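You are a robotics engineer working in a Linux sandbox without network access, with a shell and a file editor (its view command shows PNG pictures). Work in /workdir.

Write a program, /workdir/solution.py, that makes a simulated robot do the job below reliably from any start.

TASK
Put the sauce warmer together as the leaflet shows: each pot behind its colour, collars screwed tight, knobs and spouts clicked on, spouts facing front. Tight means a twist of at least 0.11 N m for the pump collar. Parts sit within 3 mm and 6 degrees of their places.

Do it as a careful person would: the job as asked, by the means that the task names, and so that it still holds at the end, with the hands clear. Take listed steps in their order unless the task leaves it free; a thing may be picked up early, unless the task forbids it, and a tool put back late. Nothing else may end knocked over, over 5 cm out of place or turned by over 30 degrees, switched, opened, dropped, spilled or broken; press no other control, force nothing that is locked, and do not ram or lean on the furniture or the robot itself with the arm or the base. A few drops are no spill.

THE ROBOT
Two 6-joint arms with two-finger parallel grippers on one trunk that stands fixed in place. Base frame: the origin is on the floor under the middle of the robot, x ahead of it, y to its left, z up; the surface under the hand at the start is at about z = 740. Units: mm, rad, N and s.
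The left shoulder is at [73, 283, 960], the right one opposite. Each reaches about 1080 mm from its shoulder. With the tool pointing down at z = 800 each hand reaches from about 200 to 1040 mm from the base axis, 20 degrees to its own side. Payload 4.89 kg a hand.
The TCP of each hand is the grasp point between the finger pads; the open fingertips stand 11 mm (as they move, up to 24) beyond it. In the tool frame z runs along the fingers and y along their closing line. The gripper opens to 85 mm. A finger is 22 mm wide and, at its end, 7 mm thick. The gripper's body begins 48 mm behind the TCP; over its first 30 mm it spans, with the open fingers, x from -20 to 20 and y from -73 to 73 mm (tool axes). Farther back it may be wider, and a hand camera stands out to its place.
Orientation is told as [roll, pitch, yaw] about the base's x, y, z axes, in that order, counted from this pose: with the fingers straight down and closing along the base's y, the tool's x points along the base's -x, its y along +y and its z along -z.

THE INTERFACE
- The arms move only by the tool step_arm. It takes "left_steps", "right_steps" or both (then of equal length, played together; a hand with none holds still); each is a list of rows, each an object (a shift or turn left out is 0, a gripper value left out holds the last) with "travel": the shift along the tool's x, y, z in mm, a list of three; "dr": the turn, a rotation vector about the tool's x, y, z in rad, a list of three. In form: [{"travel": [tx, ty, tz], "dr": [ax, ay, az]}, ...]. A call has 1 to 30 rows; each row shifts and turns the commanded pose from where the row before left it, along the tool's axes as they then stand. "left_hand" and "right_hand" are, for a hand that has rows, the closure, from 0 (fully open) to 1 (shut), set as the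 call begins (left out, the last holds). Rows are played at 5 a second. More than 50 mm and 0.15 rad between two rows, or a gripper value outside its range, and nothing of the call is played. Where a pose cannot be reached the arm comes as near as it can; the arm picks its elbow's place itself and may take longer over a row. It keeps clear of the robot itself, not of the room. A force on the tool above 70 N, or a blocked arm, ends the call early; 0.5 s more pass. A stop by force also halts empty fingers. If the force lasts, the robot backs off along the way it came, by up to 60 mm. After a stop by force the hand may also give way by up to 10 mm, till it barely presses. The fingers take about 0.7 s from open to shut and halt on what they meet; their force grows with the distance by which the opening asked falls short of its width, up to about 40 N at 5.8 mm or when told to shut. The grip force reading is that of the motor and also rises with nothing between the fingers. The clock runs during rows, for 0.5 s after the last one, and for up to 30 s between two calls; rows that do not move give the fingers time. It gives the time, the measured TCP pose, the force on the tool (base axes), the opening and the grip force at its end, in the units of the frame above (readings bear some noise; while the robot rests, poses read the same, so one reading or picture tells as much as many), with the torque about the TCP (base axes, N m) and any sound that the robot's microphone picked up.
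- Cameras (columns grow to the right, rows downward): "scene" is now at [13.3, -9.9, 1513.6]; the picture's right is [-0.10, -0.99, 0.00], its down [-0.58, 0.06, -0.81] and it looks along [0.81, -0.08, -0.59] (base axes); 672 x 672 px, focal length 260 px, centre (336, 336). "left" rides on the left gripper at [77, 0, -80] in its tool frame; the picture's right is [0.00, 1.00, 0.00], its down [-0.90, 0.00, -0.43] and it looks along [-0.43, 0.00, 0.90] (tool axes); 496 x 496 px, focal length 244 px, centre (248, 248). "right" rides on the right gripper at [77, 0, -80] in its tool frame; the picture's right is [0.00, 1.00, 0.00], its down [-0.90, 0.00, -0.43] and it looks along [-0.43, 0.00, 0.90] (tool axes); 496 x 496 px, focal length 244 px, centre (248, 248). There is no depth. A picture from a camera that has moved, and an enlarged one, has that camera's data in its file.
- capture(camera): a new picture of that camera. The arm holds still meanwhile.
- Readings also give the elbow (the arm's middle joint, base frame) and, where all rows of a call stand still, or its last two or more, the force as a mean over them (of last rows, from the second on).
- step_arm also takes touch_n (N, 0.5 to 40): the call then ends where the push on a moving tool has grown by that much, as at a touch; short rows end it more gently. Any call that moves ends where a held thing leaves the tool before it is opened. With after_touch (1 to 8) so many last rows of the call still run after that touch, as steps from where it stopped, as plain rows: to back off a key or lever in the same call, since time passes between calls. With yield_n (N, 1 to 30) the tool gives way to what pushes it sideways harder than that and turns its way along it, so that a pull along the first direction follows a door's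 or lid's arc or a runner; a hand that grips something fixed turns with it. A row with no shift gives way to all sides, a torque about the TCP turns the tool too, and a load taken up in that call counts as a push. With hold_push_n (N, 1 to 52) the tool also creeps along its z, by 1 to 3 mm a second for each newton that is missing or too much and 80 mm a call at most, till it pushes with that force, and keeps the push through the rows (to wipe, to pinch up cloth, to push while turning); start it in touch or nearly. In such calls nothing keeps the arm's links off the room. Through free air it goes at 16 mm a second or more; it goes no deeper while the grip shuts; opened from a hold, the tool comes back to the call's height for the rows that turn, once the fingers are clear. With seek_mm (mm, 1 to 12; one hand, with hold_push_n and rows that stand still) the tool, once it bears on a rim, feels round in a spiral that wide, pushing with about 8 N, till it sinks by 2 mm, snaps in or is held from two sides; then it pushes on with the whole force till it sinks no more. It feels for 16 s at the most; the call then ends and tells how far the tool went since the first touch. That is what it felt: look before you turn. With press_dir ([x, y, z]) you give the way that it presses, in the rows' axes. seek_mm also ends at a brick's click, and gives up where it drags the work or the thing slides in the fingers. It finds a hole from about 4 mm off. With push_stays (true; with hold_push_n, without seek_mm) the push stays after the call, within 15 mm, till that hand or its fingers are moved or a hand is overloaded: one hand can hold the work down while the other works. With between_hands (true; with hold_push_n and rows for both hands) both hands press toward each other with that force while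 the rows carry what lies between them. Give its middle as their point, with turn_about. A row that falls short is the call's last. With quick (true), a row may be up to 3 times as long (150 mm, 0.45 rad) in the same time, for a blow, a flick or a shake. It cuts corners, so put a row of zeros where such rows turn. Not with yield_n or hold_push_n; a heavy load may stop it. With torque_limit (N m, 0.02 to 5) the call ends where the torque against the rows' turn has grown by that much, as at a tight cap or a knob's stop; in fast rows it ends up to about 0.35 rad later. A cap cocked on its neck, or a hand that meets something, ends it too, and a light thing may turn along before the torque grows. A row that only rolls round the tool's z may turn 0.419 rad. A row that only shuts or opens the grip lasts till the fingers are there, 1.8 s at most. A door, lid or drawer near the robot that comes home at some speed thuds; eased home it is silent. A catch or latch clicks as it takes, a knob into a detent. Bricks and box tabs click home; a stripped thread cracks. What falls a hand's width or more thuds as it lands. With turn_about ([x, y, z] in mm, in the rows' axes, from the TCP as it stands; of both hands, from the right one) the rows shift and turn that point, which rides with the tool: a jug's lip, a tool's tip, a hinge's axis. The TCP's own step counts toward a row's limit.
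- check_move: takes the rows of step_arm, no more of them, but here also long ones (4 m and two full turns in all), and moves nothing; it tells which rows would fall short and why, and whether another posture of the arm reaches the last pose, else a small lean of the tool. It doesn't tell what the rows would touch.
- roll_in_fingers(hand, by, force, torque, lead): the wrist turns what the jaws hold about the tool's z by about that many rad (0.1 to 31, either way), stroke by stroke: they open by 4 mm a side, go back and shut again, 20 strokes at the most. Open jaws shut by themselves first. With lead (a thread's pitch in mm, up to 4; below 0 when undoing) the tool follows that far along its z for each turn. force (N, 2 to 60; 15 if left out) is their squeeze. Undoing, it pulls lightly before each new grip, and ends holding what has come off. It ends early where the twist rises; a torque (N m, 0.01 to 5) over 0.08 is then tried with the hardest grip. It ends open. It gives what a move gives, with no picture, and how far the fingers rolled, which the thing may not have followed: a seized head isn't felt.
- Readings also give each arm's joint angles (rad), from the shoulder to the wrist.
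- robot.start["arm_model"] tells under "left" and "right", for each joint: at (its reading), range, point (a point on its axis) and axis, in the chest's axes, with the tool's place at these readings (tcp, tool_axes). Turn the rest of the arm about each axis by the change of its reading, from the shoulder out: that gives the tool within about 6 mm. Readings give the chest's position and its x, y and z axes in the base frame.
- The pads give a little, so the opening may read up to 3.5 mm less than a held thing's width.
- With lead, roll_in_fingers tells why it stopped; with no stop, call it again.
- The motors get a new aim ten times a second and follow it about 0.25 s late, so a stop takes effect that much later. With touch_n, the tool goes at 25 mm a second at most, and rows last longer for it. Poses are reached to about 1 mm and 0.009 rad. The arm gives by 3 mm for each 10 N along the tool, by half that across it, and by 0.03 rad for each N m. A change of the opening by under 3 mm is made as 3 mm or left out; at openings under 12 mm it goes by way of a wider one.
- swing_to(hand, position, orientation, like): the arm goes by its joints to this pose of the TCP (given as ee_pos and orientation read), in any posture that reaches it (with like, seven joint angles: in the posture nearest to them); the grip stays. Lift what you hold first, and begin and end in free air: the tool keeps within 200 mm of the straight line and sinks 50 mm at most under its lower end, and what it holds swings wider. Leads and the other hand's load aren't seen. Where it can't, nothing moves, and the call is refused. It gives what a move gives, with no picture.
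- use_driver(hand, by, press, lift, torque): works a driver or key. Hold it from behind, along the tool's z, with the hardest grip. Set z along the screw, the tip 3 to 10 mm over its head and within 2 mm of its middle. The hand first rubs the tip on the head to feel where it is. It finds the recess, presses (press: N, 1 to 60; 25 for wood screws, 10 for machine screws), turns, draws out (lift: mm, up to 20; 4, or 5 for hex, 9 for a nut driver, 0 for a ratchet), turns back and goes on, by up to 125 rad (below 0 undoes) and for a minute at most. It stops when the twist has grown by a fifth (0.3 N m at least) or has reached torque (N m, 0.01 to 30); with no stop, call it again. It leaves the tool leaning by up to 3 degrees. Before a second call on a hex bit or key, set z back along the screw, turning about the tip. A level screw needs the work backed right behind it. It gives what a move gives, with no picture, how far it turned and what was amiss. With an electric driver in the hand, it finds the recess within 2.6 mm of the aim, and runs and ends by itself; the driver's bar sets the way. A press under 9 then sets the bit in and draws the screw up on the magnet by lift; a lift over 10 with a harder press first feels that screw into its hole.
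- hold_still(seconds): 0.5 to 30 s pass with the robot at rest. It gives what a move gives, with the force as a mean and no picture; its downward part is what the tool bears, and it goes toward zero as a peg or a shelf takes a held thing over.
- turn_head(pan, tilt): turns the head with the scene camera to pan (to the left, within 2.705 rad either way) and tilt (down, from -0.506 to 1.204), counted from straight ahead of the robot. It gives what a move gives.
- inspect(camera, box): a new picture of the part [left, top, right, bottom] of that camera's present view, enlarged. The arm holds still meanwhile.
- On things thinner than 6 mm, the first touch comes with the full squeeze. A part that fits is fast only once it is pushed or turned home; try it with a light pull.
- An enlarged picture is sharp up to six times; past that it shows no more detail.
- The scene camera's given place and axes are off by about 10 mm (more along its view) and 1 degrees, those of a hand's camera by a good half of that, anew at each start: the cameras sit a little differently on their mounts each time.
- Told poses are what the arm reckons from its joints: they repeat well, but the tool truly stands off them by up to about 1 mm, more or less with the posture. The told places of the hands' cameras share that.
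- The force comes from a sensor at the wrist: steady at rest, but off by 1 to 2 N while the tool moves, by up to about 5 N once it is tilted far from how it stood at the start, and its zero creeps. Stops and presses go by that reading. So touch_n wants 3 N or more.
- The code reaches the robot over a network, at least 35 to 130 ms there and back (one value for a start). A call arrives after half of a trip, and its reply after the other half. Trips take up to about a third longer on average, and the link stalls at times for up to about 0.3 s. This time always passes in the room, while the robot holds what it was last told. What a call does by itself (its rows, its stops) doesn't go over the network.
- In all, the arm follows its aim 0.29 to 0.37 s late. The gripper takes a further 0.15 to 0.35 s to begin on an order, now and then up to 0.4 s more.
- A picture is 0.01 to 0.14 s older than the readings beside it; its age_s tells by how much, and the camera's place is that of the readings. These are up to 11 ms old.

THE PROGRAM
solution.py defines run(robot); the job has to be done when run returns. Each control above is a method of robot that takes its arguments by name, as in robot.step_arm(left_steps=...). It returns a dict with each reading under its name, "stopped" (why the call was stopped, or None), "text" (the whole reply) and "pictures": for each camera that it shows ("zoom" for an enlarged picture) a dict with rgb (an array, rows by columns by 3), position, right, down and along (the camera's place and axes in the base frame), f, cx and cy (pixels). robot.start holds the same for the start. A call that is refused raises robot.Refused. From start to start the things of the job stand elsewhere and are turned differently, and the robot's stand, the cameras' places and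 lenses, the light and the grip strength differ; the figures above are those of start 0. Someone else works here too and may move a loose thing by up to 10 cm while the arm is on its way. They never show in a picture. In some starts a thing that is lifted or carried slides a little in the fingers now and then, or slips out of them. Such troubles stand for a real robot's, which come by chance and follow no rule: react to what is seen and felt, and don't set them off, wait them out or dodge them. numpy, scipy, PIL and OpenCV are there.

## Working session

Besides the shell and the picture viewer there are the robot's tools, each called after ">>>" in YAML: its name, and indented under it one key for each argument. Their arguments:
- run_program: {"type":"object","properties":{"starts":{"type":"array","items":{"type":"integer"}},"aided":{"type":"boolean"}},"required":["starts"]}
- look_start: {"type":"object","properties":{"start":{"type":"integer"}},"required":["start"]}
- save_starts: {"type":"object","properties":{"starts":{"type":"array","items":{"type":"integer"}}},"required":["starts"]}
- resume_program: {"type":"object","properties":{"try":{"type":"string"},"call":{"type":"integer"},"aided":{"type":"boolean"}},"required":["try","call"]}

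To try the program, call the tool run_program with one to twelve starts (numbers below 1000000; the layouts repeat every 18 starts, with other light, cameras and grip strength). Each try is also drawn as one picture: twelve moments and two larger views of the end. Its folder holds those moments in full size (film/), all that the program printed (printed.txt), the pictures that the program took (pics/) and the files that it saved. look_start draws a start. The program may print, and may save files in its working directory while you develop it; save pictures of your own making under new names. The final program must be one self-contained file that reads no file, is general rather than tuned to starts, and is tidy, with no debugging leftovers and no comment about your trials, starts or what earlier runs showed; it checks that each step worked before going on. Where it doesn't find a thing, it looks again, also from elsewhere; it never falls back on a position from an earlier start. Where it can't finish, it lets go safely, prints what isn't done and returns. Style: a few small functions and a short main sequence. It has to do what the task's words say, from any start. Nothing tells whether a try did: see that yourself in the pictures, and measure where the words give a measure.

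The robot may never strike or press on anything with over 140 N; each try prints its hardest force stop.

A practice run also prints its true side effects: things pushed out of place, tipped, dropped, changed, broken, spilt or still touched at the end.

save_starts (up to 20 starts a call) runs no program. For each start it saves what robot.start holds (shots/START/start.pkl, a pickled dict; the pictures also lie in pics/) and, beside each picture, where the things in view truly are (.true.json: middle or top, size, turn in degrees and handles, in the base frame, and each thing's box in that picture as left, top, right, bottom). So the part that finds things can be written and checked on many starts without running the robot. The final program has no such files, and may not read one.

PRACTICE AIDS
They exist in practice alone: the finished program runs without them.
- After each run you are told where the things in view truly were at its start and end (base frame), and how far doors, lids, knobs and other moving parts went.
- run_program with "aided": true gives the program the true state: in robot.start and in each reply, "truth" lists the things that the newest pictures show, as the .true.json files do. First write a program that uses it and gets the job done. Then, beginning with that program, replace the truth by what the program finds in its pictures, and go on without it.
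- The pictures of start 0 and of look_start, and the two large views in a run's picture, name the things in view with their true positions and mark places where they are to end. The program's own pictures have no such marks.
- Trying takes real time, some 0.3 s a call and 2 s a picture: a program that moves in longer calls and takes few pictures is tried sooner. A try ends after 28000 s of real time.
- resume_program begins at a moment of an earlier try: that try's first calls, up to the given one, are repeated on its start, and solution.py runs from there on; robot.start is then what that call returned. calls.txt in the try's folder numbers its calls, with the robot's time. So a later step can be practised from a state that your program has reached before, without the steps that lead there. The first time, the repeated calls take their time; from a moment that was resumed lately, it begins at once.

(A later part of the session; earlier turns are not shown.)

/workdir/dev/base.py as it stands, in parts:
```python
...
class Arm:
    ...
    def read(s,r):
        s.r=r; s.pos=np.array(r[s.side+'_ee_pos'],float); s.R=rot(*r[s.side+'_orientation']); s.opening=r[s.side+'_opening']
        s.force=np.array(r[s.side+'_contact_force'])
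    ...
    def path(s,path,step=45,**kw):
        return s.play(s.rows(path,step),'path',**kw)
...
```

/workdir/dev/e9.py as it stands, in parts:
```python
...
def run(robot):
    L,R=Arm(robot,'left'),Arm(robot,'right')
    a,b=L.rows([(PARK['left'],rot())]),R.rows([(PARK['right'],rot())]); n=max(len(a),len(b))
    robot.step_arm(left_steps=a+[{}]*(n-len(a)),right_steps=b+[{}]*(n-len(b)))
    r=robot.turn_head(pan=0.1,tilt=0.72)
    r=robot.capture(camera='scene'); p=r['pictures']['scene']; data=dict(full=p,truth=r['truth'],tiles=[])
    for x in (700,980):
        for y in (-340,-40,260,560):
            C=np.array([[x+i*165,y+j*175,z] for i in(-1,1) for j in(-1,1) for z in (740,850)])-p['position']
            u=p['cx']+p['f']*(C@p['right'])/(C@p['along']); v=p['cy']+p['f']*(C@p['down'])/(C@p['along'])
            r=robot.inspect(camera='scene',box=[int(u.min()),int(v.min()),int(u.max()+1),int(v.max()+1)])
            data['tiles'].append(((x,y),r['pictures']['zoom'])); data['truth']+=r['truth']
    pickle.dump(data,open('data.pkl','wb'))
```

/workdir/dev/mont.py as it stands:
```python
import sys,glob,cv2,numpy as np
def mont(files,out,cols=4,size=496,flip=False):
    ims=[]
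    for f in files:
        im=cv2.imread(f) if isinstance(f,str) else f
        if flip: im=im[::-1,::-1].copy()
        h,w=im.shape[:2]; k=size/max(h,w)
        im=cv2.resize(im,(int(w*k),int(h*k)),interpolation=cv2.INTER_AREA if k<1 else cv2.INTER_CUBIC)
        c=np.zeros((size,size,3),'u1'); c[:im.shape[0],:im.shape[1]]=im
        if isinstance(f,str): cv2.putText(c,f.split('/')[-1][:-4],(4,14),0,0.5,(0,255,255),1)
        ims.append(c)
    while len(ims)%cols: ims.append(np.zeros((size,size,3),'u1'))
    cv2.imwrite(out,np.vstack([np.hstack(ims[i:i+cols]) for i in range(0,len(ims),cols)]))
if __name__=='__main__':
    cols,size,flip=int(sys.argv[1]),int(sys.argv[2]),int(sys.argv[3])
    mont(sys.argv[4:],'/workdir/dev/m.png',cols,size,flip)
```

>>> run_program:
  starts: [18,19,20,21,22,23,24,25,26]
  aided: true

```text
start 18: the program ran to its end; ended at 5 s after 11 calls; force stops 0; side effects: none; picture: runs/011_start18/film.png
truly, at the start (base frame, mm): sauce warmer housing middle [811.0, 67.0, 780.0], turned -93.0 degrees; brown sauce pot middle [838.0, -174.0, 790.0], turned -8.0 degrees; pump body middle [955.0, 479.0, 801.0], turned -169.0 degrees; pump spring middle [782.0, 273.0, 775.0], turned 81.0 degrees; plunger middle [729.0, 293.0, 786.0], turned -93.0 degrees; orange sauce pot middle [895.0, 273.0, 790.0], turned -92.0 degrees; pump body middle [987.0, -325.0, 801.0], turned -73.0 degrees; pump spring middle [825.0, -324.0, 775.0], turned 171.0 degrees; plunger middle [732.0, -180.0, 786.0], turned -100.0 degrees; pump collar middle [692.0, 165.0, 748.0], turned -90.0 degrees; spout middle [706.0, 346.0, 785.0], turned -93.0 degrees; pump knob middle [628.0, 160.0, 753.0], turned -137.0 degrees; pump collar middle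 [644.0, 38.0, 748.0], turned -68.0 degrees; spout middle [698.0, -227.0, 785.0], turned -100.0 degrees; pump knob middle [695.0, -46.0, 753.0], turned -79.0 degrees; draining block middle [729.0, 293.0, 768.0], turned -93.0 degrees
truly, at the end (base frame, mm): sauce warmer housing middle [811.0, 67.0, 780.0], turned -93.0 degrees; brown sauce pot middle [838.0, -174.0, 790.0], turned -8.0 degrees; pump body middle [955.0, 479.0, 801.0], turned -169.0 degrees; pump spring middle [782.0, 273.0, 775.0], turned 81.0 degrees; plunger middle [729.0, 293.0, 786.0], turned -93.0 degrees; orange sauce pot middle [895.0, 273.0, 790.0], turned -92.0 degrees; pump body middle [987.0, -325.0, 801.0], turned -73.0 degrees; pump spring middle [825.0, -324.0, 775.0], turned 171.0 degrees; plunger middle [732.0, -180.0, 786.0], turned -100.0 degrees; pump collar middle [692.0, 165.0, 748.0], turned -90.0 degrees; spout middle [706.0, 346.0, 785.0], turned -93.0 degrees; pump knob middle [628.0, 160.0, 753.0], turned -137.0 degrees; pump collar middle [644.0, 38.0, 748.0], turned -68.0 degrees; spout middle [698.0, -227.0, 785.0], turned -100.0 degrees; pump knob middle [695.0, -46.0, 753.0], turned -79.0 degrees

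start 19: the program ran to its end; ended at 6 s after 11 calls; force stops 0; side effects: none; picture: runs/011_start19/film.png
truly, at the start (base frame, mm): sauce warmer housing middle [867.0, 182.0, 780.0], turned -103.0 degrees; brown sauce pot middle [858.0, -41.0, 790.0], turned -93.0 degrees; pump body middle [778.0, 619.0, 801.0], turned 167.0 degrees; pump spring middle [724.0, 163.0, 775.0], turned 110.0 degrees; plunger middle [757.0, 430.0, 786.0], turned -84.0 degrees; orange sauce pot middle [870.0, 441.0, 790.0], turned -73.0 degrees; pump body middle [867.0, -175.0, 801.0], turned -1.0 degrees; pump spring middle [637.0, 127.0, 775.0], turned 64.0 degrees; plunger middle [736.0, -99.0, 786.0], turned -84.0 degrees; pump collar middle [673.0, 278.0, 748.0], turned 54.0 degrees; spout middle [726.0, 479.0, 785.0], turned -84.0 degrees; pump knob middle [649.0, 365.0, 753.0], turned -113.0 degrees; pump collar middle [641.0, 192.0, 748.0], turned -123.0 degrees; spout middle [716.0, -154.0, 785.0], turned -84.0 degrees; pump knob middle [641.0, -6.0, 753.0], turned -20.0 degrees; draining block middle [736.0, -99.0, 768.0], turned -84.0 degrees
truly, at the end (base frame, mm): sauce warmer housing middle [867.0, 182.0, 780.0], turned -103.0 degrees; brown sauce pot middle [858.0, -41.0, 790.0], turned -93.0 degrees; pump body middle [778.0, 619.0, 801.0], turned 167.0 degrees; pump spring middle [724.0, 163.0, 775.0], turned 110.0 degrees; plunger middle [757.0, 430.0, 786.0], turned -84.0 degrees; orange sauce pot middle [870.0, 441.0, 790.0], turned -73.0 degrees; pump body middle [867.0, -175.0, 801.0], turned -1.0 degrees; pump spring middle [637.0, 127.0, 775.0], turned 64.0 degrees; plunger middle [736.0, -99.0, 786.0], turned -84.0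 degrees; pump collar middle [673.0, 278.0, 748.0], turned 54.0 degrees; spout middle [726.0, 479.0, 785.0], turned -84.0 degrees; pump knob middle [649.0, 365.0, 753.0], turned -113.0 degrees; pump collar middle [641.0, 192.0, 748.0], turned -123.0 degrees; spout middle [716.0, -154.0, 785.0], turned -84.0 degrees; pump knob middle [641.0, -6.0, 753.0], turned -20.0 degrees

start 20: the program ran to its end; ended at 4 s after 11 calls; force stops 0; side effects: none; picture: runs/011_start20/film.png
truly, at the start (base frame, mm): sauce warmer housing middle [808.0, 70.0, 780.0], turned -89.0 degrees; brown sauce pot middle [894.0, -138.0, 790.0], turned -91.0 degrees; pump body middle [890.0, 508.0, 801.0], turned 148.0 degrees; pump spring middle [696.0, 259.0, 775.0], turned 17.0 degrees; plunger middle [775.0, 321.0, 786.0], turned -72.0 degrees; orange sauce pot middle [900.0, 326.0, 790.0], turned -98.0 degrees; pump body middle [968.0, -256.0, 801.0], turned 172.0 degrees; pump spring middle [612.0, -82.0, 775.0], turned -117.0 degrees; plunger middle [746.0, -159.0, 786.0], turned -97.0 degrees; pump collar middle [701.0, 74.0, 748.0], turned -93.0 degrees; spout middle [735.0, 363.0, 785.0], turned -72.0 degrees; pump knob middle [633.0, 205.0, 753.0], turned 11.0 degrees; pump collar middle [648.0, 4.0, 748.0], turned -100.0 degrees; spout middle [715.0, -208.0, 785.0], turned -97.0 degrees; pump knob middle [671.0, -63.0, 753.0], turned -119.0 degrees; draining block middle [746.0, -159.0, 768.0], turned -97.0 degrees
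truly, at the end (base frame, mm): sauce warmer housing middle [808.0, 70.0, 780.0], turned -89.0 degrees; brown sauce pot middle [894.0, -138.0, 790.0], turned -91.0 degrees; pump body middle [890.0, 508.0, 801.0], turned 148.0 degrees; pump spring middle [696.0, 259.0, 775.0], turned 17.0 degrees; plunger middle [775.0, 321.0, 786.0], turned -72.0 degrees; orange sauce pot middle [900.0, 326.0, 790.0], turned -98.0 degrees; pump body middle [968.0, -256.0, 801.0], turned 172.0 degrees; pump spring middle [612.0, -82.0, 775.0], turned -117.0 degrees; plunger middle [746.0, -159.0, 786.0], turned -97.0 degrees; pump collar middle [701.0, 74.0, 748.0], turned -93.0 degrees; spout middle [735.0, 363.0, 785.0], turned -72.0 degrees; pump knob middle [633.0, 205.0, 753.0], turned 11.0 degrees; pump collar middle [648.0, 4.0, 748.0], turned -100.0 degrees; spout middle [715.0, -208.0, 785.0], turned -97.0 degrees; pump knob middle [671.0, -63.0, 753.0], turned -119.0 degrees

start 21: the program ran to its end; ended at 5 s after 11 calls; force stops 0; side effects: none; picture: runs/011_start21/film.png
truly, at the start (base frame, mm): sauce warmer housing middle [861.0, 172.0, 780.0], turned -79.0 degrees; brown sauce pot middle [877.0, -53.0, 790.0], turned 67.0 degrees; pump body middle [907.0, 559.0, 801.0], turned 152.0 degrees; pump spring middle [617.0, 431.0, 775.0], turned -72.0 degrees; plunger middle [794.0, 466.0, 786.0], turned -88.0 degrees; orange sauce pot middle [902.0, 378.0, 790.0], turned -93.0 degrees; pump body middle [746.0, -262.0, 801.0], turned -121.0 degrees; pump spring middle [681.0, -150.0, 775.0], turned 23.0 degrees; plunger middle [756.0, -61.0, 786.0], turned -97.0 degrees; pump collar middle [654.0, 201.0, 748.0], turned -117.0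 degrees; spout middle [766.0, 517.0, 785.0], turned -88.0 degrees; pump knob middle [636.0, 262.0, 753.0], turned -80.0 degrees; pump collar middle [633.0, 78.0, 748.0], turned 24.0 degrees; spout middle [724.0, -109.0, 785.0], turned -97.0 degrees; pump knob middle [655.0, 5.0, 753.0], turned -60.0 degrees; draining block middle [756.0, -61.0, 768.0], turned -97.0 degrees
truly, at the end (base frame, mm): sauce warmer housing middle [861.0, 172.0, 780.0], turned -79.0 degrees; brown sauce pot middle [877.0, -53.0, 790.0], turned 67.0 degrees; pump body middle [907.0, 559.0, 801.0], turned 152.0 degrees; pump spring middle [617.0, 431.0, 775.0], turned -72.0 degrees; plunger middle [794.0, 466.0, 786.0], turned -88.0 degrees; orange sauce pot middle [902.0, 378.0, 790.0], turned -93.0 degrees; pump body middle [746.0, -262.0, 801.0], turned -121.0 degrees; pump spring middle [681.0, -150.0, 775.0], turned 23.0 degrees; plunger middle [756.0, -61.0, 786.0], turned -97.0 degrees; pump collar middle [654.0, 201.0, 748.0], turned -117.0 degrees; spout middle [766.0, 517.0, 785.0], turned -88.0 degrees; pump knob middle [636.0, 262.0, 753.0], turned -80.0 degrees; pump collar middle [633.0, 78.0, 748.0], turned 24.0 degrees; spout middle [724.0, -109.0, 785.0], turned -97.0 degrees; pump knob middle [655.0, 5.0, 753.0], turned -60.0 degrees

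start 22: the program ran to its end; ended at 4 s after 11 calls; force stops 0; side effects: none; picture: runs/011_start22/film.png
truly, at the start (base frame, mm): sauce warmer housing middle [804.0, 62.0, 780.0], turned -87.0 degrees; brown sauce pot middle [882.0, -134.0, 790.0], turned -82.0 degrees; pump body middle [844.0, 465.0, 801.0], turned -55.0 degrees; pump spring middle [936.0, 145.0, 775.0], turned -168.0 degrees; plunger middle [731.0, 310.0, 786.0], turned -83.0 degrees; orange sauce pot middle [892.0, 264.0, 790.0], turned -110.0 degrees; pump body middle [886.0, -303.0, 801.0], turned 85.0 degrees; pump spring middle [909.0, -412.0, 775.0], turned 102.0 degrees; plunger middle [783.0, -252.0, 786.0], turned -89.0 degrees; pump collar middle [671.0, 149.0, 748.0], turned -85.0 degrees; spout middle [699.0, 359.0, 785.0], turned -83.0 degrees; pump knob middle [645.0, 211.0, 753.0], turned -74.0 degrees; pump collar middle [658.0, -59.0, 748.0], turned -85.0 degrees; spout middle [758.0, -305.0, 785.0], turned -89.0 degrees; pump knob middle [632.0, 16.0, 753.0], turned 143.0 degrees; draining block middle [783.0, -252.0, 768.0], turned -89.0 degrees
truly, at the end (base frame, mm): sauce warmer housing middle [804.0, 62.0, 780.0], turned -87.0 degrees; brown sauce pot middle [882.0, -134.0, 790.0], turned -82.0 degrees; pump body middle [844.0, 465.0, 801.0], turned -55.0 degrees; pump spring middle [936.0, 145.0, 775.0], turned -168.0 degrees; plunger middle [731.0, 310.0, 786.0], turned -83.0 degrees; orange sauce pot middle [892.0, 264.0, 790.0], turned -110.0 degrees; pump body middle [886.0, -303.0, 801.0], turned 85.0 degrees; pump spring middle [909.0, -412.0, 775.0], turned 102.0 degrees; plunger middle [783.0, -252.0, 786.0], turned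 -89.0 degrees; pump collar middle [671.0, 149.0, 748.0], turned -85.0 degrees; spout middle [699.0, 359.0, 785.0], turned -83.0 degrees; pump knob middle [645.0, 211.0, 753.0], turned -74.0 degrees; pump collar middle [658.0, -59.0, 748.0], turned -85.0 degrees; spout middle [758.0, -305.0, 785.0], turned -89.0 degrees; pump knob middle [632.0, 16.0, 753.0], turned 143.0 degrees

start 23: the program ran to its end; ended at 5 s after 11 calls; force stops 0; side effects: none; picture: runs/011_start23/film.png
truly, at the start (base frame, mm): sauce warmer housing middle [822.0, 74.0, 780.0], turned -84.0 degrees; brown sauce pot middle [834.0, -163.0, 790.0], turned -82.0 degrees; pump body middle [930.0, 479.0, 801.0], turned 6.0 degrees; pump spring middle [640.0, 46.0, 775.0], turned -142.0 degrees; plunger middle [775.0, 388.0, 786.0], turned -88.0 degrees; orange sauce pot middle [884.0, 344.0, 790.0], turned -80.0 degrees; pump body middle [979.0, -290.0, 801.0], turned -53.0 degrees; pump spring middle [780.0, -274.0, 775.0], turned -154.0 degrees; plunger middle [726.0, -201.0, 786.0], turned -93.0 degrees; pump collar middle [673.0, 102.0, 748.0], turned -100.0 degrees; spout middle [747.0, 439.0, 785.0], turned -88.0 degrees; pump knob middle [627.0, 213.0, 753.0], turned -99.0 degrees; pump collar middle [698.0, 18.0, 748.0], turned -79.0 degrees; spout middle [697.0, -251.0, 785.0], turned -93.0 degrees; pump knob middle [692.0, -80.0, 753.0], turned -95.0 degrees; draining block middle [726.0, -201.0, 768.0], turned -93.0 degrees
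truly, at the end (base frame, mm): sauce warmer housing middle [822.0, 74.0, 780.0], turned -84.0 degrees; brown sauce pot middle [834.0, -163.0, 790.0], turned -82.0 degrees; pump body middle [930.0, 479.0, 801.0], turned 6.0 degrees; pump spring middle [640.0, 46.0, 775.0], turned -142.0 degrees; plunger middle [775.0, 388.0, 786.0], turned -88.0 degrees; orange sauce pot middle [884.0, 344.0, 790.0], turned -80.0 degrees; pump body middle [979.0, -290.0, 801.0], turned -53.0 degrees; pump spring middle [780.0, -274.0, 775.0], turned -154.0 degrees; plunger middle [726.0, -201.0, 786.0], turned -93.0 degrees; pump collar middle [673.0, 102.0, 748.0], turned -100.0 degrees; spout middle [747.0, 439.0, 785.0], turned -88.0 degrees; pump knob middle [627.0, 213.0, 753.0], turned -99.0 degrees; pump collar middle [698.0, 18.0, 748.0], turned -79.0 degrees; spout middle [697.0, -251.0, 785.0], turned -93.0 degrees; pump knob middle [692.0, -80.0, 753.0], turned -95.0 degrees

start 24: the program ran to its end; ended at 5 s after 11 calls; force stops 0; side effects: none; picture: runs/011_start24/film.png
truly, at the start (base frame, mm): sauce warmer housing middle [864.0, -17.0, 780.0], turned -85.0 degrees; brown sauce pot middle [842.0, -227.0, 790.0], turned -93.0 degrees; pump body middle [940.0, 358.0, 801.0], turned 127.0 degrees; pump spring middle [651.0, 147.0, 775.0], turned -103.0 degrees; plunger middle [765.0, 273.0, 786.0], turned -92.0 degrees; orange sauce pot middle [878.0, 201.0, 790.0], turned -113.0 degrees; pump body middle [932.0, -358.0, 801.0], turned 86.0 degrees; pump spring middle [755.0, 108.0, 775.0], turned 106.0 degrees; plunger middle [749.0, -245.0, 786.0], turned -88.0 degrees; pump collar middle [675.0, 51.0, 748.0], turned 106.0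 degrees; spout middle [741.0, 326.0, 785.0], turned -92.0 degrees; pump knob middle [674.0, 201.0, 753.0], turned -115.0 degrees; pump collar middle [724.0, -36.0, 748.0], turned 23.0 degrees; spout middle [725.0, -298.0, 785.0], turned -88.0 degrees; pump knob middle [682.0, -133.0, 753.0], turned -115.0 degrees; draining block middle [749.0, -245.0, 768.0], turned -88.0 degrees
truly, at the end (base frame, mm): sauce warmer housing middle [864.0, -17.0, 780.0], turned -85.0 degrees; brown sauce pot middle [842.0, -227.0, 790.0], turned -93.0 degrees; pump body middle [940.0, 358.0, 801.0], turned 127.0 degrees; pump spring middle [651.0, 147.0, 775.0], turned -103.0 degrees; plunger middle [765.0, 273.0, 786.0], turned -92.0 degrees; orange sauce pot middle [878.0, 201.0, 790.0], turned -113.0 degrees; pump body middle [932.0, -358.0, 801.0], turned 86.0 degrees; pump spring middle [755.0, 108.0, 775.0], turned 106.0 degrees; plunger middle [749.0, -245.0, 786.0], turned -88.0 degrees; pump collar middle [675.0, 51.0, 748.0], turned 106.0 degrees; spout middle [741.0, 326.0, 785.0], turned -92.0 degrees; pump knob middle [674.0, 201.0, 753.0], turned -115.0 degrees; pump collar middle [724.0, -36.0, 748.0], turned 23.0 degrees; spout middle [725.0, -298.0, 785.0], turned -88.0 degrees; pump knob middle [682.0, -133.0, 753.0], turned -115.0 degrees

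start 25: the program ran to its end; ended at 5 s after 11 calls; force stops 0; side effects: none; picture: runs/011_start25/film.png
truly, at the start (base frame, mm): sauce warmer housing middle [819.0, 52.0, 780.0], turned -92.0 degrees; brown sauce pot middle [934.0, -207.0, 790.0], turned -94.0 degrees; pump body middle [677.0, 450.0, 801.0], turned 178.0 degrees; pump spring middle [663.0, 325.0, 775.0], turned -98.0 degrees; plunger middle [778.0, 310.0, 786.0], turned -82.0 degrees; orange sauce pot middle [903.0, 293.0, 790.0], turned -91.0 degrees; pump body middle [879.0, -402.0, 801.0], turned -124.0 degrees; pump spring middle [870.0, -125.0, 775.0], turned -68.0 degrees; plunger middle [777.0, -240.0, 786.0], turned -78.0 degrees; pump collar middle [683.0, 183.0, 748.0], turned 124.0 degrees; spout middle [746.0, 358.0, 785.0], turned -82.0 degrees; pump knob middle [690.0, 274.0, 753.0], turned -69.0 degrees; pump collar middle [692.0, 27.0, 748.0], turned -18.0 degrees; spout middle [762.0, -296.0, 785.0], turned -78.0 degrees; pump knob middle [670.0, -141.0, 753.0], turned 179.0 degrees; draining block middle [777.0, -240.0, 768.0], turned -78.0 degrees
truly, at the end (base frame, mm): sauce warmer housing middle [819.0, 52.0, 780.0], turned -92.0 degrees; brown sauce pot middle [934.0, -207.0, 790.0], turned -94.0 degrees; pump body middle [677.0, 450.0, 801.0], turned 178.0 degrees; pump spring middle [663.0, 325.0, 775.0], turned -98.0 degrees; plunger middle [778.0, 310.0, 786.0], turned -82.0 degrees; orange sauce pot middle [903.0, 293.0, 790.0], turned -91.0 degrees; pump body middle [879.0, -402.0, 801.0], turned -124.0 degrees; pump spring middle [870.0, -125.0, 775.0], turned -68.0 degrees; plunger middle [777.0, -240.0, 786.0], turned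 -78.0 degrees; pump collar middle [683.0, 183.0, 748.0], turned 124.0 degrees; spout middle [746.0, 358.0, 785.0], turned -82.0 degrees; pump knob middle [690.0, 274.0, 753.0], turned -69.0 degrees; pump collar middle [692.0, 27.0, 748.0], turned -18.0 degrees; spout middle [762.0, -296.0, 785.0], turned -78.0 degrees; pump knob middle [670.0, -141.0, 753.0], turned 179.0 degrees

start 26: the program ran to its end; ended at 5 s after 11 calls; force stops 0; side effects: none; picture: runs/011_start26/film.png
truly, at the start (base frame, mm): sauce warmer housing middle [814.0, 127.0, 780.0], turned -87.0 degrees; brown sauce pot middle [862.0, -122.0, 790.0], turned -92.0 degrees; pump body middle [920.0, 474.0, 801.0], turned -9.0 degrees; pump spring middle [925.0, 179.0, 775.0], turned 7.0 degrees; plunger middle [785.0, 354.0, 786.0], turned -98.0 degrees; orange sauce pot middle [891.0, 344.0, 790.0], turned -99.0 degrees; pump body middle [793.0, -277.0, 801.0], turned -179.0 degrees; pump spring middle [709.0, 0.0, 775.0], turned 72.0 degrees; plunger middle [698.0, -127.0, 786.0], turned -108.0 degrees; pump collar middle [661.0, 190.0, 748.0], turned -110.0 degrees; spout middle [766.0, 409.0, 785.0], turned -98.0 degrees; pump knob middle [718.0, 304.0, 753.0], turned 90.0 degrees; pump collar middle [694.0, 82.0, 748.0], turned -100.0 degrees; spout middle [658.0, -169.0, 785.0], turned -108.0 degrees; pump knob middle [630.0, 80.0, 753.0], turned 60.0 degrees; draining block middle [785.0, 354.0, 768.0], turned -98.0 degrees
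truly, at the end (base frame, mm): sauce warmer housing middle [814.0, 127.0, 780.0], turned -87.0 degrees; brown sauce pot middle [862.0, -122.0, 790.0], turned -92.0 degrees; pump body middle [920.0, 474.0, 801.0], turned -9.0 degrees; pump spring middle [925.0, 179.0, 775.0], turned 7.0 degrees; plunger middle [785.0, 354.0, 786.0], turned -98.0 degrees; orange sauce pot middle [891.0, 344.0, 790.0], turned -99.0 degrees; pump body middle [793.0, -277.0, 801.0], turned -179.0 degrees; pump spring middle [709.0, 0.0, 775.0], turned 72.0 degrees; plunger middle [698.0, -127.0, 786.0], turned -108.0 degrees; pump collar middle [661.0, 190.0, 748.0], turned -110.0 degrees; spout middle [766.0, 409.0, 785.0], turned -98.0 degrees; pump knob middle [718.0, 304.0, 753.0], turned 90.0 degrees; pump collar middle [694.0, 82.0, 748.0], turned -100.0 degrees; spout middle [658.0, -169.0, 785.0], turned -108.0 degrees; pump knob middle [630.0, 80.0, 753.0], turned 60.0 degrees
```

```bash
cd /workdir; ls -ld --time-style=full-iso runs/* | tail -9 | cut -c40-; d=$(ls -d runs/* | tail -1); python3 dev/mont.py 4 450 0 $(ls $d/pics/*zoom.png )
```

```text
6 23:48:42.598895252 +0000 runs/011_start18
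6 23:48:46.410895391 +0000 runs/011_start19
6 23:48:44.454895320 +0000 runs/011_start20
6 23:49:04.518896053 +0000 runs/011_start21
6 23:49:01.482895942 +0000 runs/011_start22
6 23:48:43.942895301 +0000 runs/011_start23
6 23:49:02.194895968 +0000 runs/011_start24
6 23:49:04.302896045 +0000 runs/011_start25
6 23:49:19.262896592 +0000 runs/011_start26
```

View /workdir/dev/m.png

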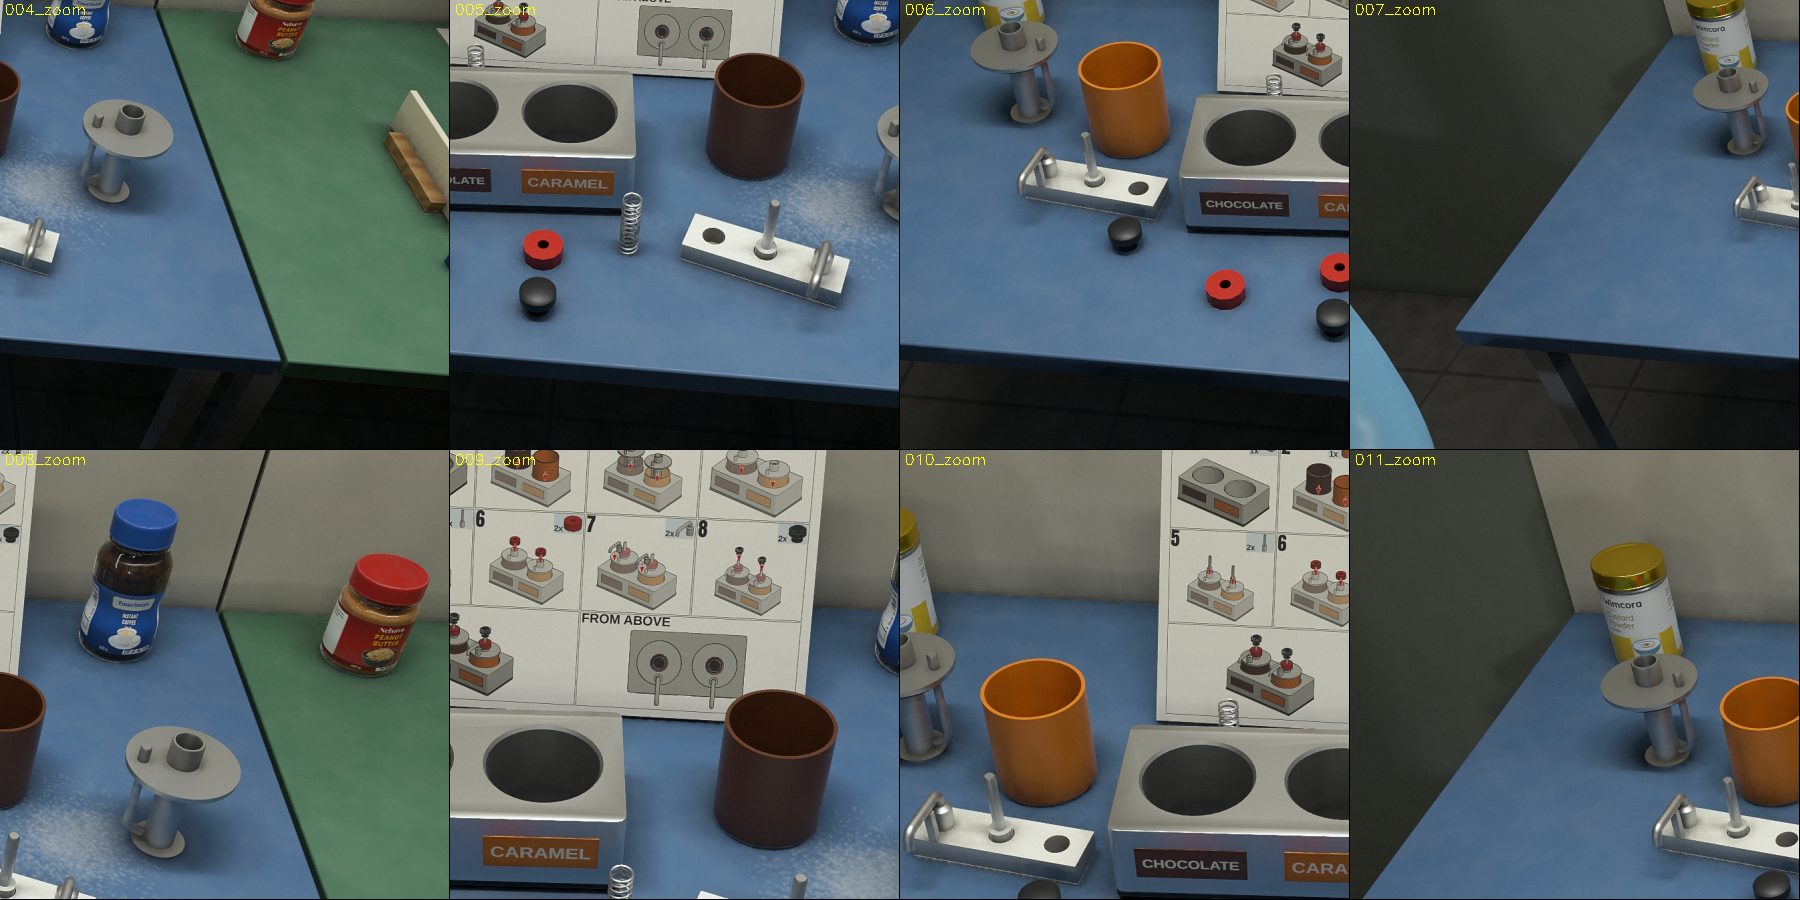

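```bash
cd /workdir
mkdir -p src; cat > src/a_head.py <<'EOF'
"""Puts the sauce warmer together: pots, pump bodies, springs, plungers, collars, spouts, knobs."""
from dataclasses import dataclass, field
from itertools import product

import cv2
import numpy as np
from scipy.spatial.transform import Rotation

TABLE = 740.0
UP = np.array([0.0, 0.0, 1.0])


class Trouble(Exception):
    """A step did not work."""


# ---------------------------------------------------------------- poses (4 x 4 matrices)

def frame(position=(0, 0, 0), turn=(0, 0, 0)):
    pose = np.eye(4)
    pose[:3, :3] = Rotation.from_rotvec(turn).as_matrix()
    pose[:3, 3] = position
    return pose


def upright(x, y, z=TABLE, yaw=0.0):
    return frame((x, y, z), (0, 0, yaw))


def apply(pose, points):
    return np.asarray(points, float) @ pose[:3, :3].T + pose[:3, 3]


def inv(pose):
    return np.linalg.inv(pose)


def shifted(pose, by):
    return frame(by) @ pose


def raised(pose, by):
    return shifted(pose, by * UP)


def spun(pose, centre, angle):
    """The pose turned about the vertical through centre."""
    return upright(*centre[:2], 0, angle) @ upright(-centre[0], -centre[1], 0) @ pose


def yaw_of(pose):
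    return np.arctan2(pose[1, 0] - pose[0, 1], pose[0, 0] + pose[1, 1])


def lean_of(pose):
    return np.arccos(np.clip(pose[2, 2], -1, 1))


def turn_of(pose):
    return Rotation.from_matrix(pose[:3, :3]).as_rotvec()


def apart(a, b):
    """Distance on the level between two poses."""
    return np.hypot(*(a[:2, 3] - b[:2, 3]))


def wrap(angle):
    return (angle + np.pi) % (2 * np.pi) - np.pi


def unit(v):
    return v / np.maximum(np.linalg.norm(v, axis=-1, keepdims=True), 1e-9)


EOF
cat > src/c_vision.py <<'EOF'
# ---------------------------------------------------------------- seeing

class View:
    """A picture and its camera, corrected by the camera's mounting error."""

    def __init__(self, picture, mount):
        self.told = np.eye(4)
        self.told[:3] = np.array([picture[k] for k in ("right", "down", "along", "position")]).T
        self.told[:3, :3] = Rotation.from_matrix(self.told[:3, :3]).as_matrix()
        self.camera = self.told @ mount
        self.f = picture["f"]
        self.centre = np.array([picture["cx"], picture["cy"]]) - 0.5
        self.rgb = picture["rgb"].astype(np.float32)
        self.image = cv2.GaussianBlur(np.sqrt(self.rgb + 10), (0, 0), 0.8)
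        self.blockers = []

    @property
    def eye(self):
        return self.camera[:3, 3]

    def project(self, points):
        local = (points - self.eye) @ self.camera[:3, :3]
        return self.centre + self.f * local[..., :2] / np.maximum(local[..., 2:], 1)

    def scale(self, points):
        """Pixels for each mm at these points."""
        return self.f / np.maximum((points - self.eye) @ self.camera[:3, 2], 1)

    def shows(self, pixels, margin=3):
        return ((pixels > margin) & (pixels < np.array(self.rgb.shape[1::-1]) - margin)).all(-1)

    def normals(self, points, tangents):
        along = unit(self.project(points + 0.05 * tangents) - self.project(points))
        return along[..., ::-1] * [1, -1]


def sample(image, pixels):
    pixels = pixels.astype(np.float32)
    return cv2.remap(image, pixels[..., 0], pixels[..., 1], cv2.INTER_LINEAR, borderMode=cv2.BORDER_REPLICATE)


def hidden(shape, eye, points):
    """Which points the shape's solids hide from the eye (all in the shape's frame)."""
    rays = eye - points
    rays = np.where(np.abs(rays) < 1e-6, 1e-6, rays)
    result = np.zeros(len(points), bool)
    for x, y, radius, low, high in shape.drums:
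        offset, flat = points[:, :2] - (x, y), (rays[:, :2] ** 2).sum(1)
        middle = -(offset * rays[:, :2]).sum(1) / flat
        half = np.sqrt(np.maximum(middle ** 2 - ((offset ** 2).sum(1) - (radius - 0.3) ** 2) / flat, 0))
        ends = (np.array([[low + 0.3], [high - 0.3]]) - points[:, 2]) / rays[:, 2]
        result |= (np.maximum(middle - half, ends.min(0)).clip(0) < np.minimum(middle + half, ends.max(0)).clip(None, 1))
    for low, high in shape.boxes:
        ends = (np.array([np.add(low, 0.3), np.subtract(high, 0.3)])[:, None] - points) / rays
        result |= ends.min(0).max(1).clip(0) < ends.max(0).min(1).clip(None, 1)
    return result


def outline(shape, eye, step):
    """Points on the edges that the eye sees, and their directions (all in the shape's frame)."""
    curves = [circle(*ring) for ring in shape.rings] + list(shape.lines)
    for line, radius in shape.tubes:
        line = resample(line, step)[0]
        side = radius * unit(np.cross(np.gradient(line, axis=0), eye - line))
        curves += [line + side, line - side]
    points, tangents = (np.concatenate(part) for part in zip(*(resample(curve, step) for curve in curves)))
    seen = ~hidden(shape, eye, points)
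    return points[seen], tangents[seen]


def visible_edges(view, shape, pose, step):
    points, tangents = outline(shape, apply(inv(pose), view.eye), step)
    points, tangents = apply(pose, points), tangents @ pose[:3, :3].T
    seen = view.shows(view.project(points))
    for other, place in view.blockers:
        seen &= ~hidden(other, apply(inv(place), view.eye), apply(inv(place), points))
    return points[seen], tangents[seen]


def match_edges(view, shape, pose, reach):
    """For each outline point: the way to the picture's edge (mm, within reach), its normal and its weight."""
    points, tangents = visible_edges(view, shape, pose, shape.step)
    if len(points) < 12:
        return points[:0], points[:0], np.zeros(0), np.zeros(0)
    pixels, normals, scale = view.project(points), view.normals(points, tangents), view.scale(points)
    span = max(3, int(np.ceil(reach * np.median(scale))))
    offsets = np.arange(-span - 2, span + 3)
    across = pixels[:, None] + offsets[:, None] * normals[:, None]
    along = normals[:, None, ::-1] * [1, -1]
    profile = sum(sample(view.image, across + k * along) for k in (-3, -1.5, 0, 1.5, 3)) / 5
    slope = np.linalg.norm(profile[:, 2:] - profile[:, :-2], axis=2)
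    before, peak, after = slope[:, :-2], slope[:, 1:-1], slope[:, 2:]
    strength = peak / (peak + 0.35) * ((peak >= before) & (peak >= after))
    best = (strength * np.exp(-0.7 * (offsets[2:-2] / span) ** 2)).argmax(1)
    before, peak, after, strength = (a[np.arange(len(best)), best] for a in (before, peak, after, strength))
    gap = best - span + np.clip(0.5 * (after - before) / np.maximum(2 * peak - before - after, 1e-6), -0.5, 0.5)
    ways = unit(np.cross(tangents, points - view.eye))
    gain = ((view.project(points + 0.1 * ways) - pixels) * normals).sum(1) * 10
    return points, ways, gap / gain, strength ** 2


def fit(views, shape, guess, slack, reach=3.0, mount_slack=None):
    """Fits the shape's outline to the pictures. slack says how far the pose may be from the guess (three
    shifts and three turns, in the guess's axes); with mount_slack the camera's mounting is fitted too.
    Returns the pose and the share of the outline that lies on edges."""
    pivot = guess @ frame(shape.middle)
    prior = 1 / np.square(np.r_[slack, np.full(6, 1e-9) if mount_slack is None else mount_slack] + 1e-9)
    cameras, change, pose = [view.camera for view in views], np.zeros(12), guess
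    finest = np.median([1.2 / view.scale(pivot[:3, 3]) for view in views]).clip(0.25)
    for reach in np.r_[np.geomspace(max(reach, 2 * finest), 2 * finest, 7), 2 * finest]:
        rows, gaps, weights = [], [], []
        for view in views:
            points, ways, gap, weight = match_edges(view, shape, pose, reach)
            own = [ways, np.cross(points - apply(pose, shape.middle), ways)]
            cam = [-ways, -np.cross(points - view.eye, ways)]
            rows.append(np.hstack([a @ guess[:3, :3] for a in own] + [a @ view.camera[:3, :3] for a in cam]))
            gaps.append(gap)
            weights.append(weight)
        rows, gaps, weights = np.vstack(rows), np.concatenate(gaps), np.concatenate(weights)
        if not len(gaps):
            return guess, 0.0
        step = np.zeros(12)
        for width in (reach, reach / 2, reach / 3):
            trust = weights / (1 + ((gaps - rows @ step) / width) ** 2) ** 2 / (4 * finest * reach)
            step = np.linalg.solve(rows.T * trust @ rows + np.diag(prior), rows.T @ (trust * gaps) - prior * change)
        change += step
        pose = pivot @ frame(change[:3], change[3:6]) @ frame(-np.array(shape.middle))
        for view, camera in zip(views, cameras):
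            view.camera = camera @ frame(change[6:9], change[9:])
    return pose, float(np.mean((np.abs(gaps - rows @ step) < 1.2 * finest) & (weights > 0.1)))


EOF
cat > src/b_shapes.py <<'EOF'
# ---------------------------------------------------------------- shapes (mm, foot at the origin, front toward -x)

@dataclass
class Shape:
    """Solids (which hide what lies behind them) and the edges that show in a picture."""
    middle: tuple = (0, 0, 0)
    step: float = 2.0
    drums: list = field(default_factory=list)   # x, y, radius, low, high
    boxes: list = field(default_factory=list)   # low corner, high corner
    rings: list = field(default_factory=list)   # x, y, radius, z
    lines: list = field(default_factory=list)   # points
    tubes: list = field(default_factory=list)   # points, radius

    def drum(self, radius, low, high, x=0.0, y=0.0, bevel=0.0):
        self.drums.append((x, y, radius - bevel, low, high))
        self.rings += [(x, y, radius, low), (x, y, radius - bevel, high)]
        self.tubes.append(([(x, y, low), (x, y, high - bevel)], radius))
        return self


def circle(x, y, radius, z):
    angles = np.linspace(0, 2 * np.pi, 145)
    return np.c_[x + radius * np.cos(angles), y + radius * np.sin(angles), np.full(145, z)]


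def resample(line, step):
    """Evenly spaced points on a line of points, and the line's direction at each."""
    line = np.asarray(line, float)
    legs = np.diff(line, axis=0)
    ends = np.r_[0, np.cumsum(np.linalg.norm(legs, axis=1))]
    count = max(2, int(ends[-1] / step))
    at = (np.arange(count) + 0.5) * ends[-1] / count
    leg = np.searchsorted(ends, at) - 1
    tangents = unit(legs[leg])
    return line[leg] + (at - ends[leg])[:, None] * tangents, tangents


EOF
cat > dev/geo.py <<'EOF'
import sys,pickle
exec(''.join(open('/workdir/src/'+f).read() for f in ['a_head.py','b_shapes.py','c_vision.py']))
sys.path.insert(0,'/workdir/dev'); from mont import mont
from scipy.optimize import least_squares
np.set_printoptions(precision=2,suppress=True,linewidth=200)
D=pickle.load(open('/workdir/runs/010_start0/data.pkl','rb'))
def rect(x,y0,y1,z0,z1): return [(x,y0,z0),(x,y1,z0),(x,y1,z1),(x,y0,z1),(x,y0,z0)]
def housing(d=58,ro=50,ri=47.5,zc=77.5,xl=-68.3,lw=43,z0=25,z1=57,dl=58):
    s=Shape((0,0,70),3,boxes=[((-68,-125,0),(68,125,zc))])
    for y in(-1,1):
        s.rings+=[(0,y*d,ro,80)]; s.lines+=[rect(xl,y*dl-lw,y*dl+lw,z0,z1), circle(0,y*d,ri,zc)[np.r_[-30:-1,0:30]]]
    return s
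def pot(r=45,ri=41.5): 
    s=Shape((0,0,80),3).drum(r,0,100); s.rings.append((0,0,ri,100)); return s
def body(rl=48,zl0=94,zl1=99,rn=13.5,bv=0.8,rb=11,xn=-35,rp=5,zp=114,bp=1,rf=23,zf=3,rbar=13.5,zt=122):
    s=Shape((0,0,105),2).drum(rl,zl0,zl1).drum(rn,zl1,zt,bevel=bv).drum(rp,zl1,zp,x=xn,bevel=bp).drum(rf,0,zf).drum(rbar,zf,86); s.rings.append((0,0,rb,zt)); s.drums.append((0,0,40,86,94)); return s
def collar(r=19.2,rh=5.6,h=16):
    s=Shape((0,0,12),1.5).drum(r,0,h); s.rings.append((0,0,rh,h)); return s
def knob(rs=11,z0=13,z1=22,r=17): return Shape((0,0,18),1.5).drum(rs,0,z0).drum(r,z0,z1)
def plunger(r=10,z1=25,rr=5,bv=1,zt=85):
    s=Shape((0,0,50),1.5).drum(r,19,z1).drum(rr,z1,zt,bevel=bv); s.rings.pop(0); return s
def spout(r=9,z1=19,rt=4.5,zt=37.5,xe=-55,ze=26,xb=-46,zb=30):
    s=Shape((-15,0,25),1.5).drum(r,0,z1); s.tubes+=[([(0,0,23),(0,0,zb)],rt),([(-9,0,zt),(xb+2,0,zt)],rt),([(xe+1.8,0,ze+5),(xe,0,ze)],rt)]; return s
def block(a=22,b=75,h=24,d=52,r=11):
    s=Shape((0,0,24),3,boxes=[((-a,-b,0),(a,b,h))]); s.lines.append([(-a,-b,h),(a,-b,h),(a,b,h),(-a,b,h),(-a,-b,h)]); s.rings+=[(0,0,r,h),(0,-d,r,h)]; return s
def draw(v,shape,pose,col=(0,255,0),im=None,k=1):
    if im is None: im=cv2.resize(v.rgb[...,::-1].astype('u1'),None,fx=k,fy=k,interpolation=cv2.INTER_CUBIC)
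    for u in v.project(visible_edges(v,shape,pose,shape.step)[0]): cv2.circle(im,tuple(np.round((u+.5)*k-.5).astype(int)),1,col,-1)
    return im
def tune(views,make,pose,names,free,reach=3,mount=False):
    import inspect
    p={k:v.default for k,v in inspect.signature(make).parameters.items()}
    for rc in [reach,reach*.6,reach*.4,.7,.5,.5]:
        pose,q=fit(views,make(**p),pose,free,rc,mount_slack=[3,3,3,.01,.01,.01] if mount else None)
        obs=[]
        for v in views:
            P,W,g,w=match_edges(v,make(**p),pose,rc); obs.append((v,v.project(P+W*g[:,None]),w,v.scale(P)))
        from scipy.spatial import cKDTree
        def res(x):
            s=make(**{**p,**dict(zip(names,x[6:]))}); ps=pose@frame(x[:3]*(np.array(free[:3])>0),x[3:6]/100*(np.array(free[3:])>0)); out=[]
            for v,u,w,sc in obs:
                if not len(u): continue
                P,T=visible_edges(v,s,ps,0.5); U=v.project(P); N=v.normals(P,T); i=cKDTree(U).query(u)[1]
                out.append(((u-U[i])*N[i]).sum(1)/sc*np.sqrt(w))
            return np.r_[np.concatenate(out),(x-x0)*.05]
        x0=np.r_[np.zeros(6),[p[n] for n in names]]
        r=least_squares(lambda d:res(x0+d-1),np.ones(len(x0)),loss='cauchy',f_scale=rc/4,diff_step=.02,max_nfev=6); x=x0+r.x-1
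        p.update(zip(names,x[6:])); pose=pose@frame(x[:3]*(np.array(free[:3])>0),x[3:6]/100*(np.array(free[3:])>0))
    print(make.__name__,{n:round(float(p[n]),2) for n in names},pose[:3,3],round(np.degrees(yaw_of(pose)),1),round(q,2))
    return make(**p),pose
if __name__=='__main__':
    M=frame([-1.65,-3.01,-0.6],np.array([.28,1.67,-3.46])/1000); ims=[]
    V=lambda n:[View(d['pic'],M) for d in D if d['name']==n and d['side']=='left']
    vs=V('housing'); s,p=tune(vs,housing,upright(811,67,740,np.radians(-3)),'d ro ri zc xl lw z0 z1 dl'.split(),[5,5,2,0,0,.05],5,True)
    M=inv(vs[0].told)@vs[0].camera; print(M[:3,3],turn_of(M)*1000); ims+=[draw(v,s,p) for v in vs[2:4]]
    z=p[2,3]
    for nm,mk,ps,names,k in [('pot',pot,upright(895,273,z),'r ri',1),('body',body,upright(955,479,z,np.radians(-79)),'rl zl0 zl1 rn bv rb xn rp zp bp rf zf rbar zt',1),
        ('knob',collar,upright(692,165,z),'r rh h',0),('knob',knob,upright(628,160,z),'rs z0 z1 r',0),('block',block,upright(729,293,z,np.radians(-3)),'a b h d r',2),
        ('block',plunger,upright(729,293,z+4),'r z1 rr bv zt',1),('block',spout,upright(731.5,345,z+24,np.radians(-3)),'r z1 rt zt xe',0)]:
        vs=V(nm); s,p=tune(vs,mk,ps,names.split(),[3,3,0 if mk is not pot else 2,0,0,.05],2.5); ims.append(draw(vs[k],s,p))
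    mont(ims,'/workdir/dev/m.png',5,400,True)
EOF
time python3 dev/geo.py
```

```text
housing {'d': 61.17, 'ro': 49.55, 'ri': 48.9, 'zc': 79.55, 'xl': -69.14, 'lw': 42.93, 'z0': 25.97, 'z1': 57.5, 'dl': 58.25} [812.73  66.77 741.54] -3.3 0.84
[-1.19 -6.43 -8.77] [-16.12  -1.82   8.16]
pot {'r': 45.41, 'ri': 42.04} [895.61 273.16 741.67] -1.5 0.6
body {'rl': 49.64, 'zl0': 96.6, 'zl1': 97.6, 'rn': 14.72, 'bv': 2.67, 'rb': 11.7, 'xn': -35.25, 'rp': 5.22, 'zp': 112.12, 'bp': 1.31, 'rf': 24.62, 'zf': 1.41, 'rbar': 14.38, 'zt': 120.71} [955.44 478.79 741.54] -78.6 0.78
collar {'r': 19.96, 'rh': 5.62, 'h': 13.97} [694.07 164.73 741.54] -1.3 0.76
knob {'rs': 12.65, 'z0': 11.52, 'z1': 20.6, 'r': 17.55} [627.25 159.5  741.54] 4.1 0.77
block {'a': 22.86, 'b': 77.4, 'h': 21.59, 'd': 51.53, 'r': 11.16} [729.86 291.98 741.54] -2.6 0.84
plunger {'r': 10.1, 'z1': 25.62, 'rr': 5.16, 'bv': 1.19, 'zt': 84.07} [729.79 292.07 745.54] 0.7 0.85
spout {'r': 9.24, 'z1': 17.49, 'rt': 4.5, 'zt': 36.23, 'xe': -55.11} [732.29 345.57 765.54] -1.5 0.6
real	0m21.678s
user	0m24.987s
sys	0m0.227s
```

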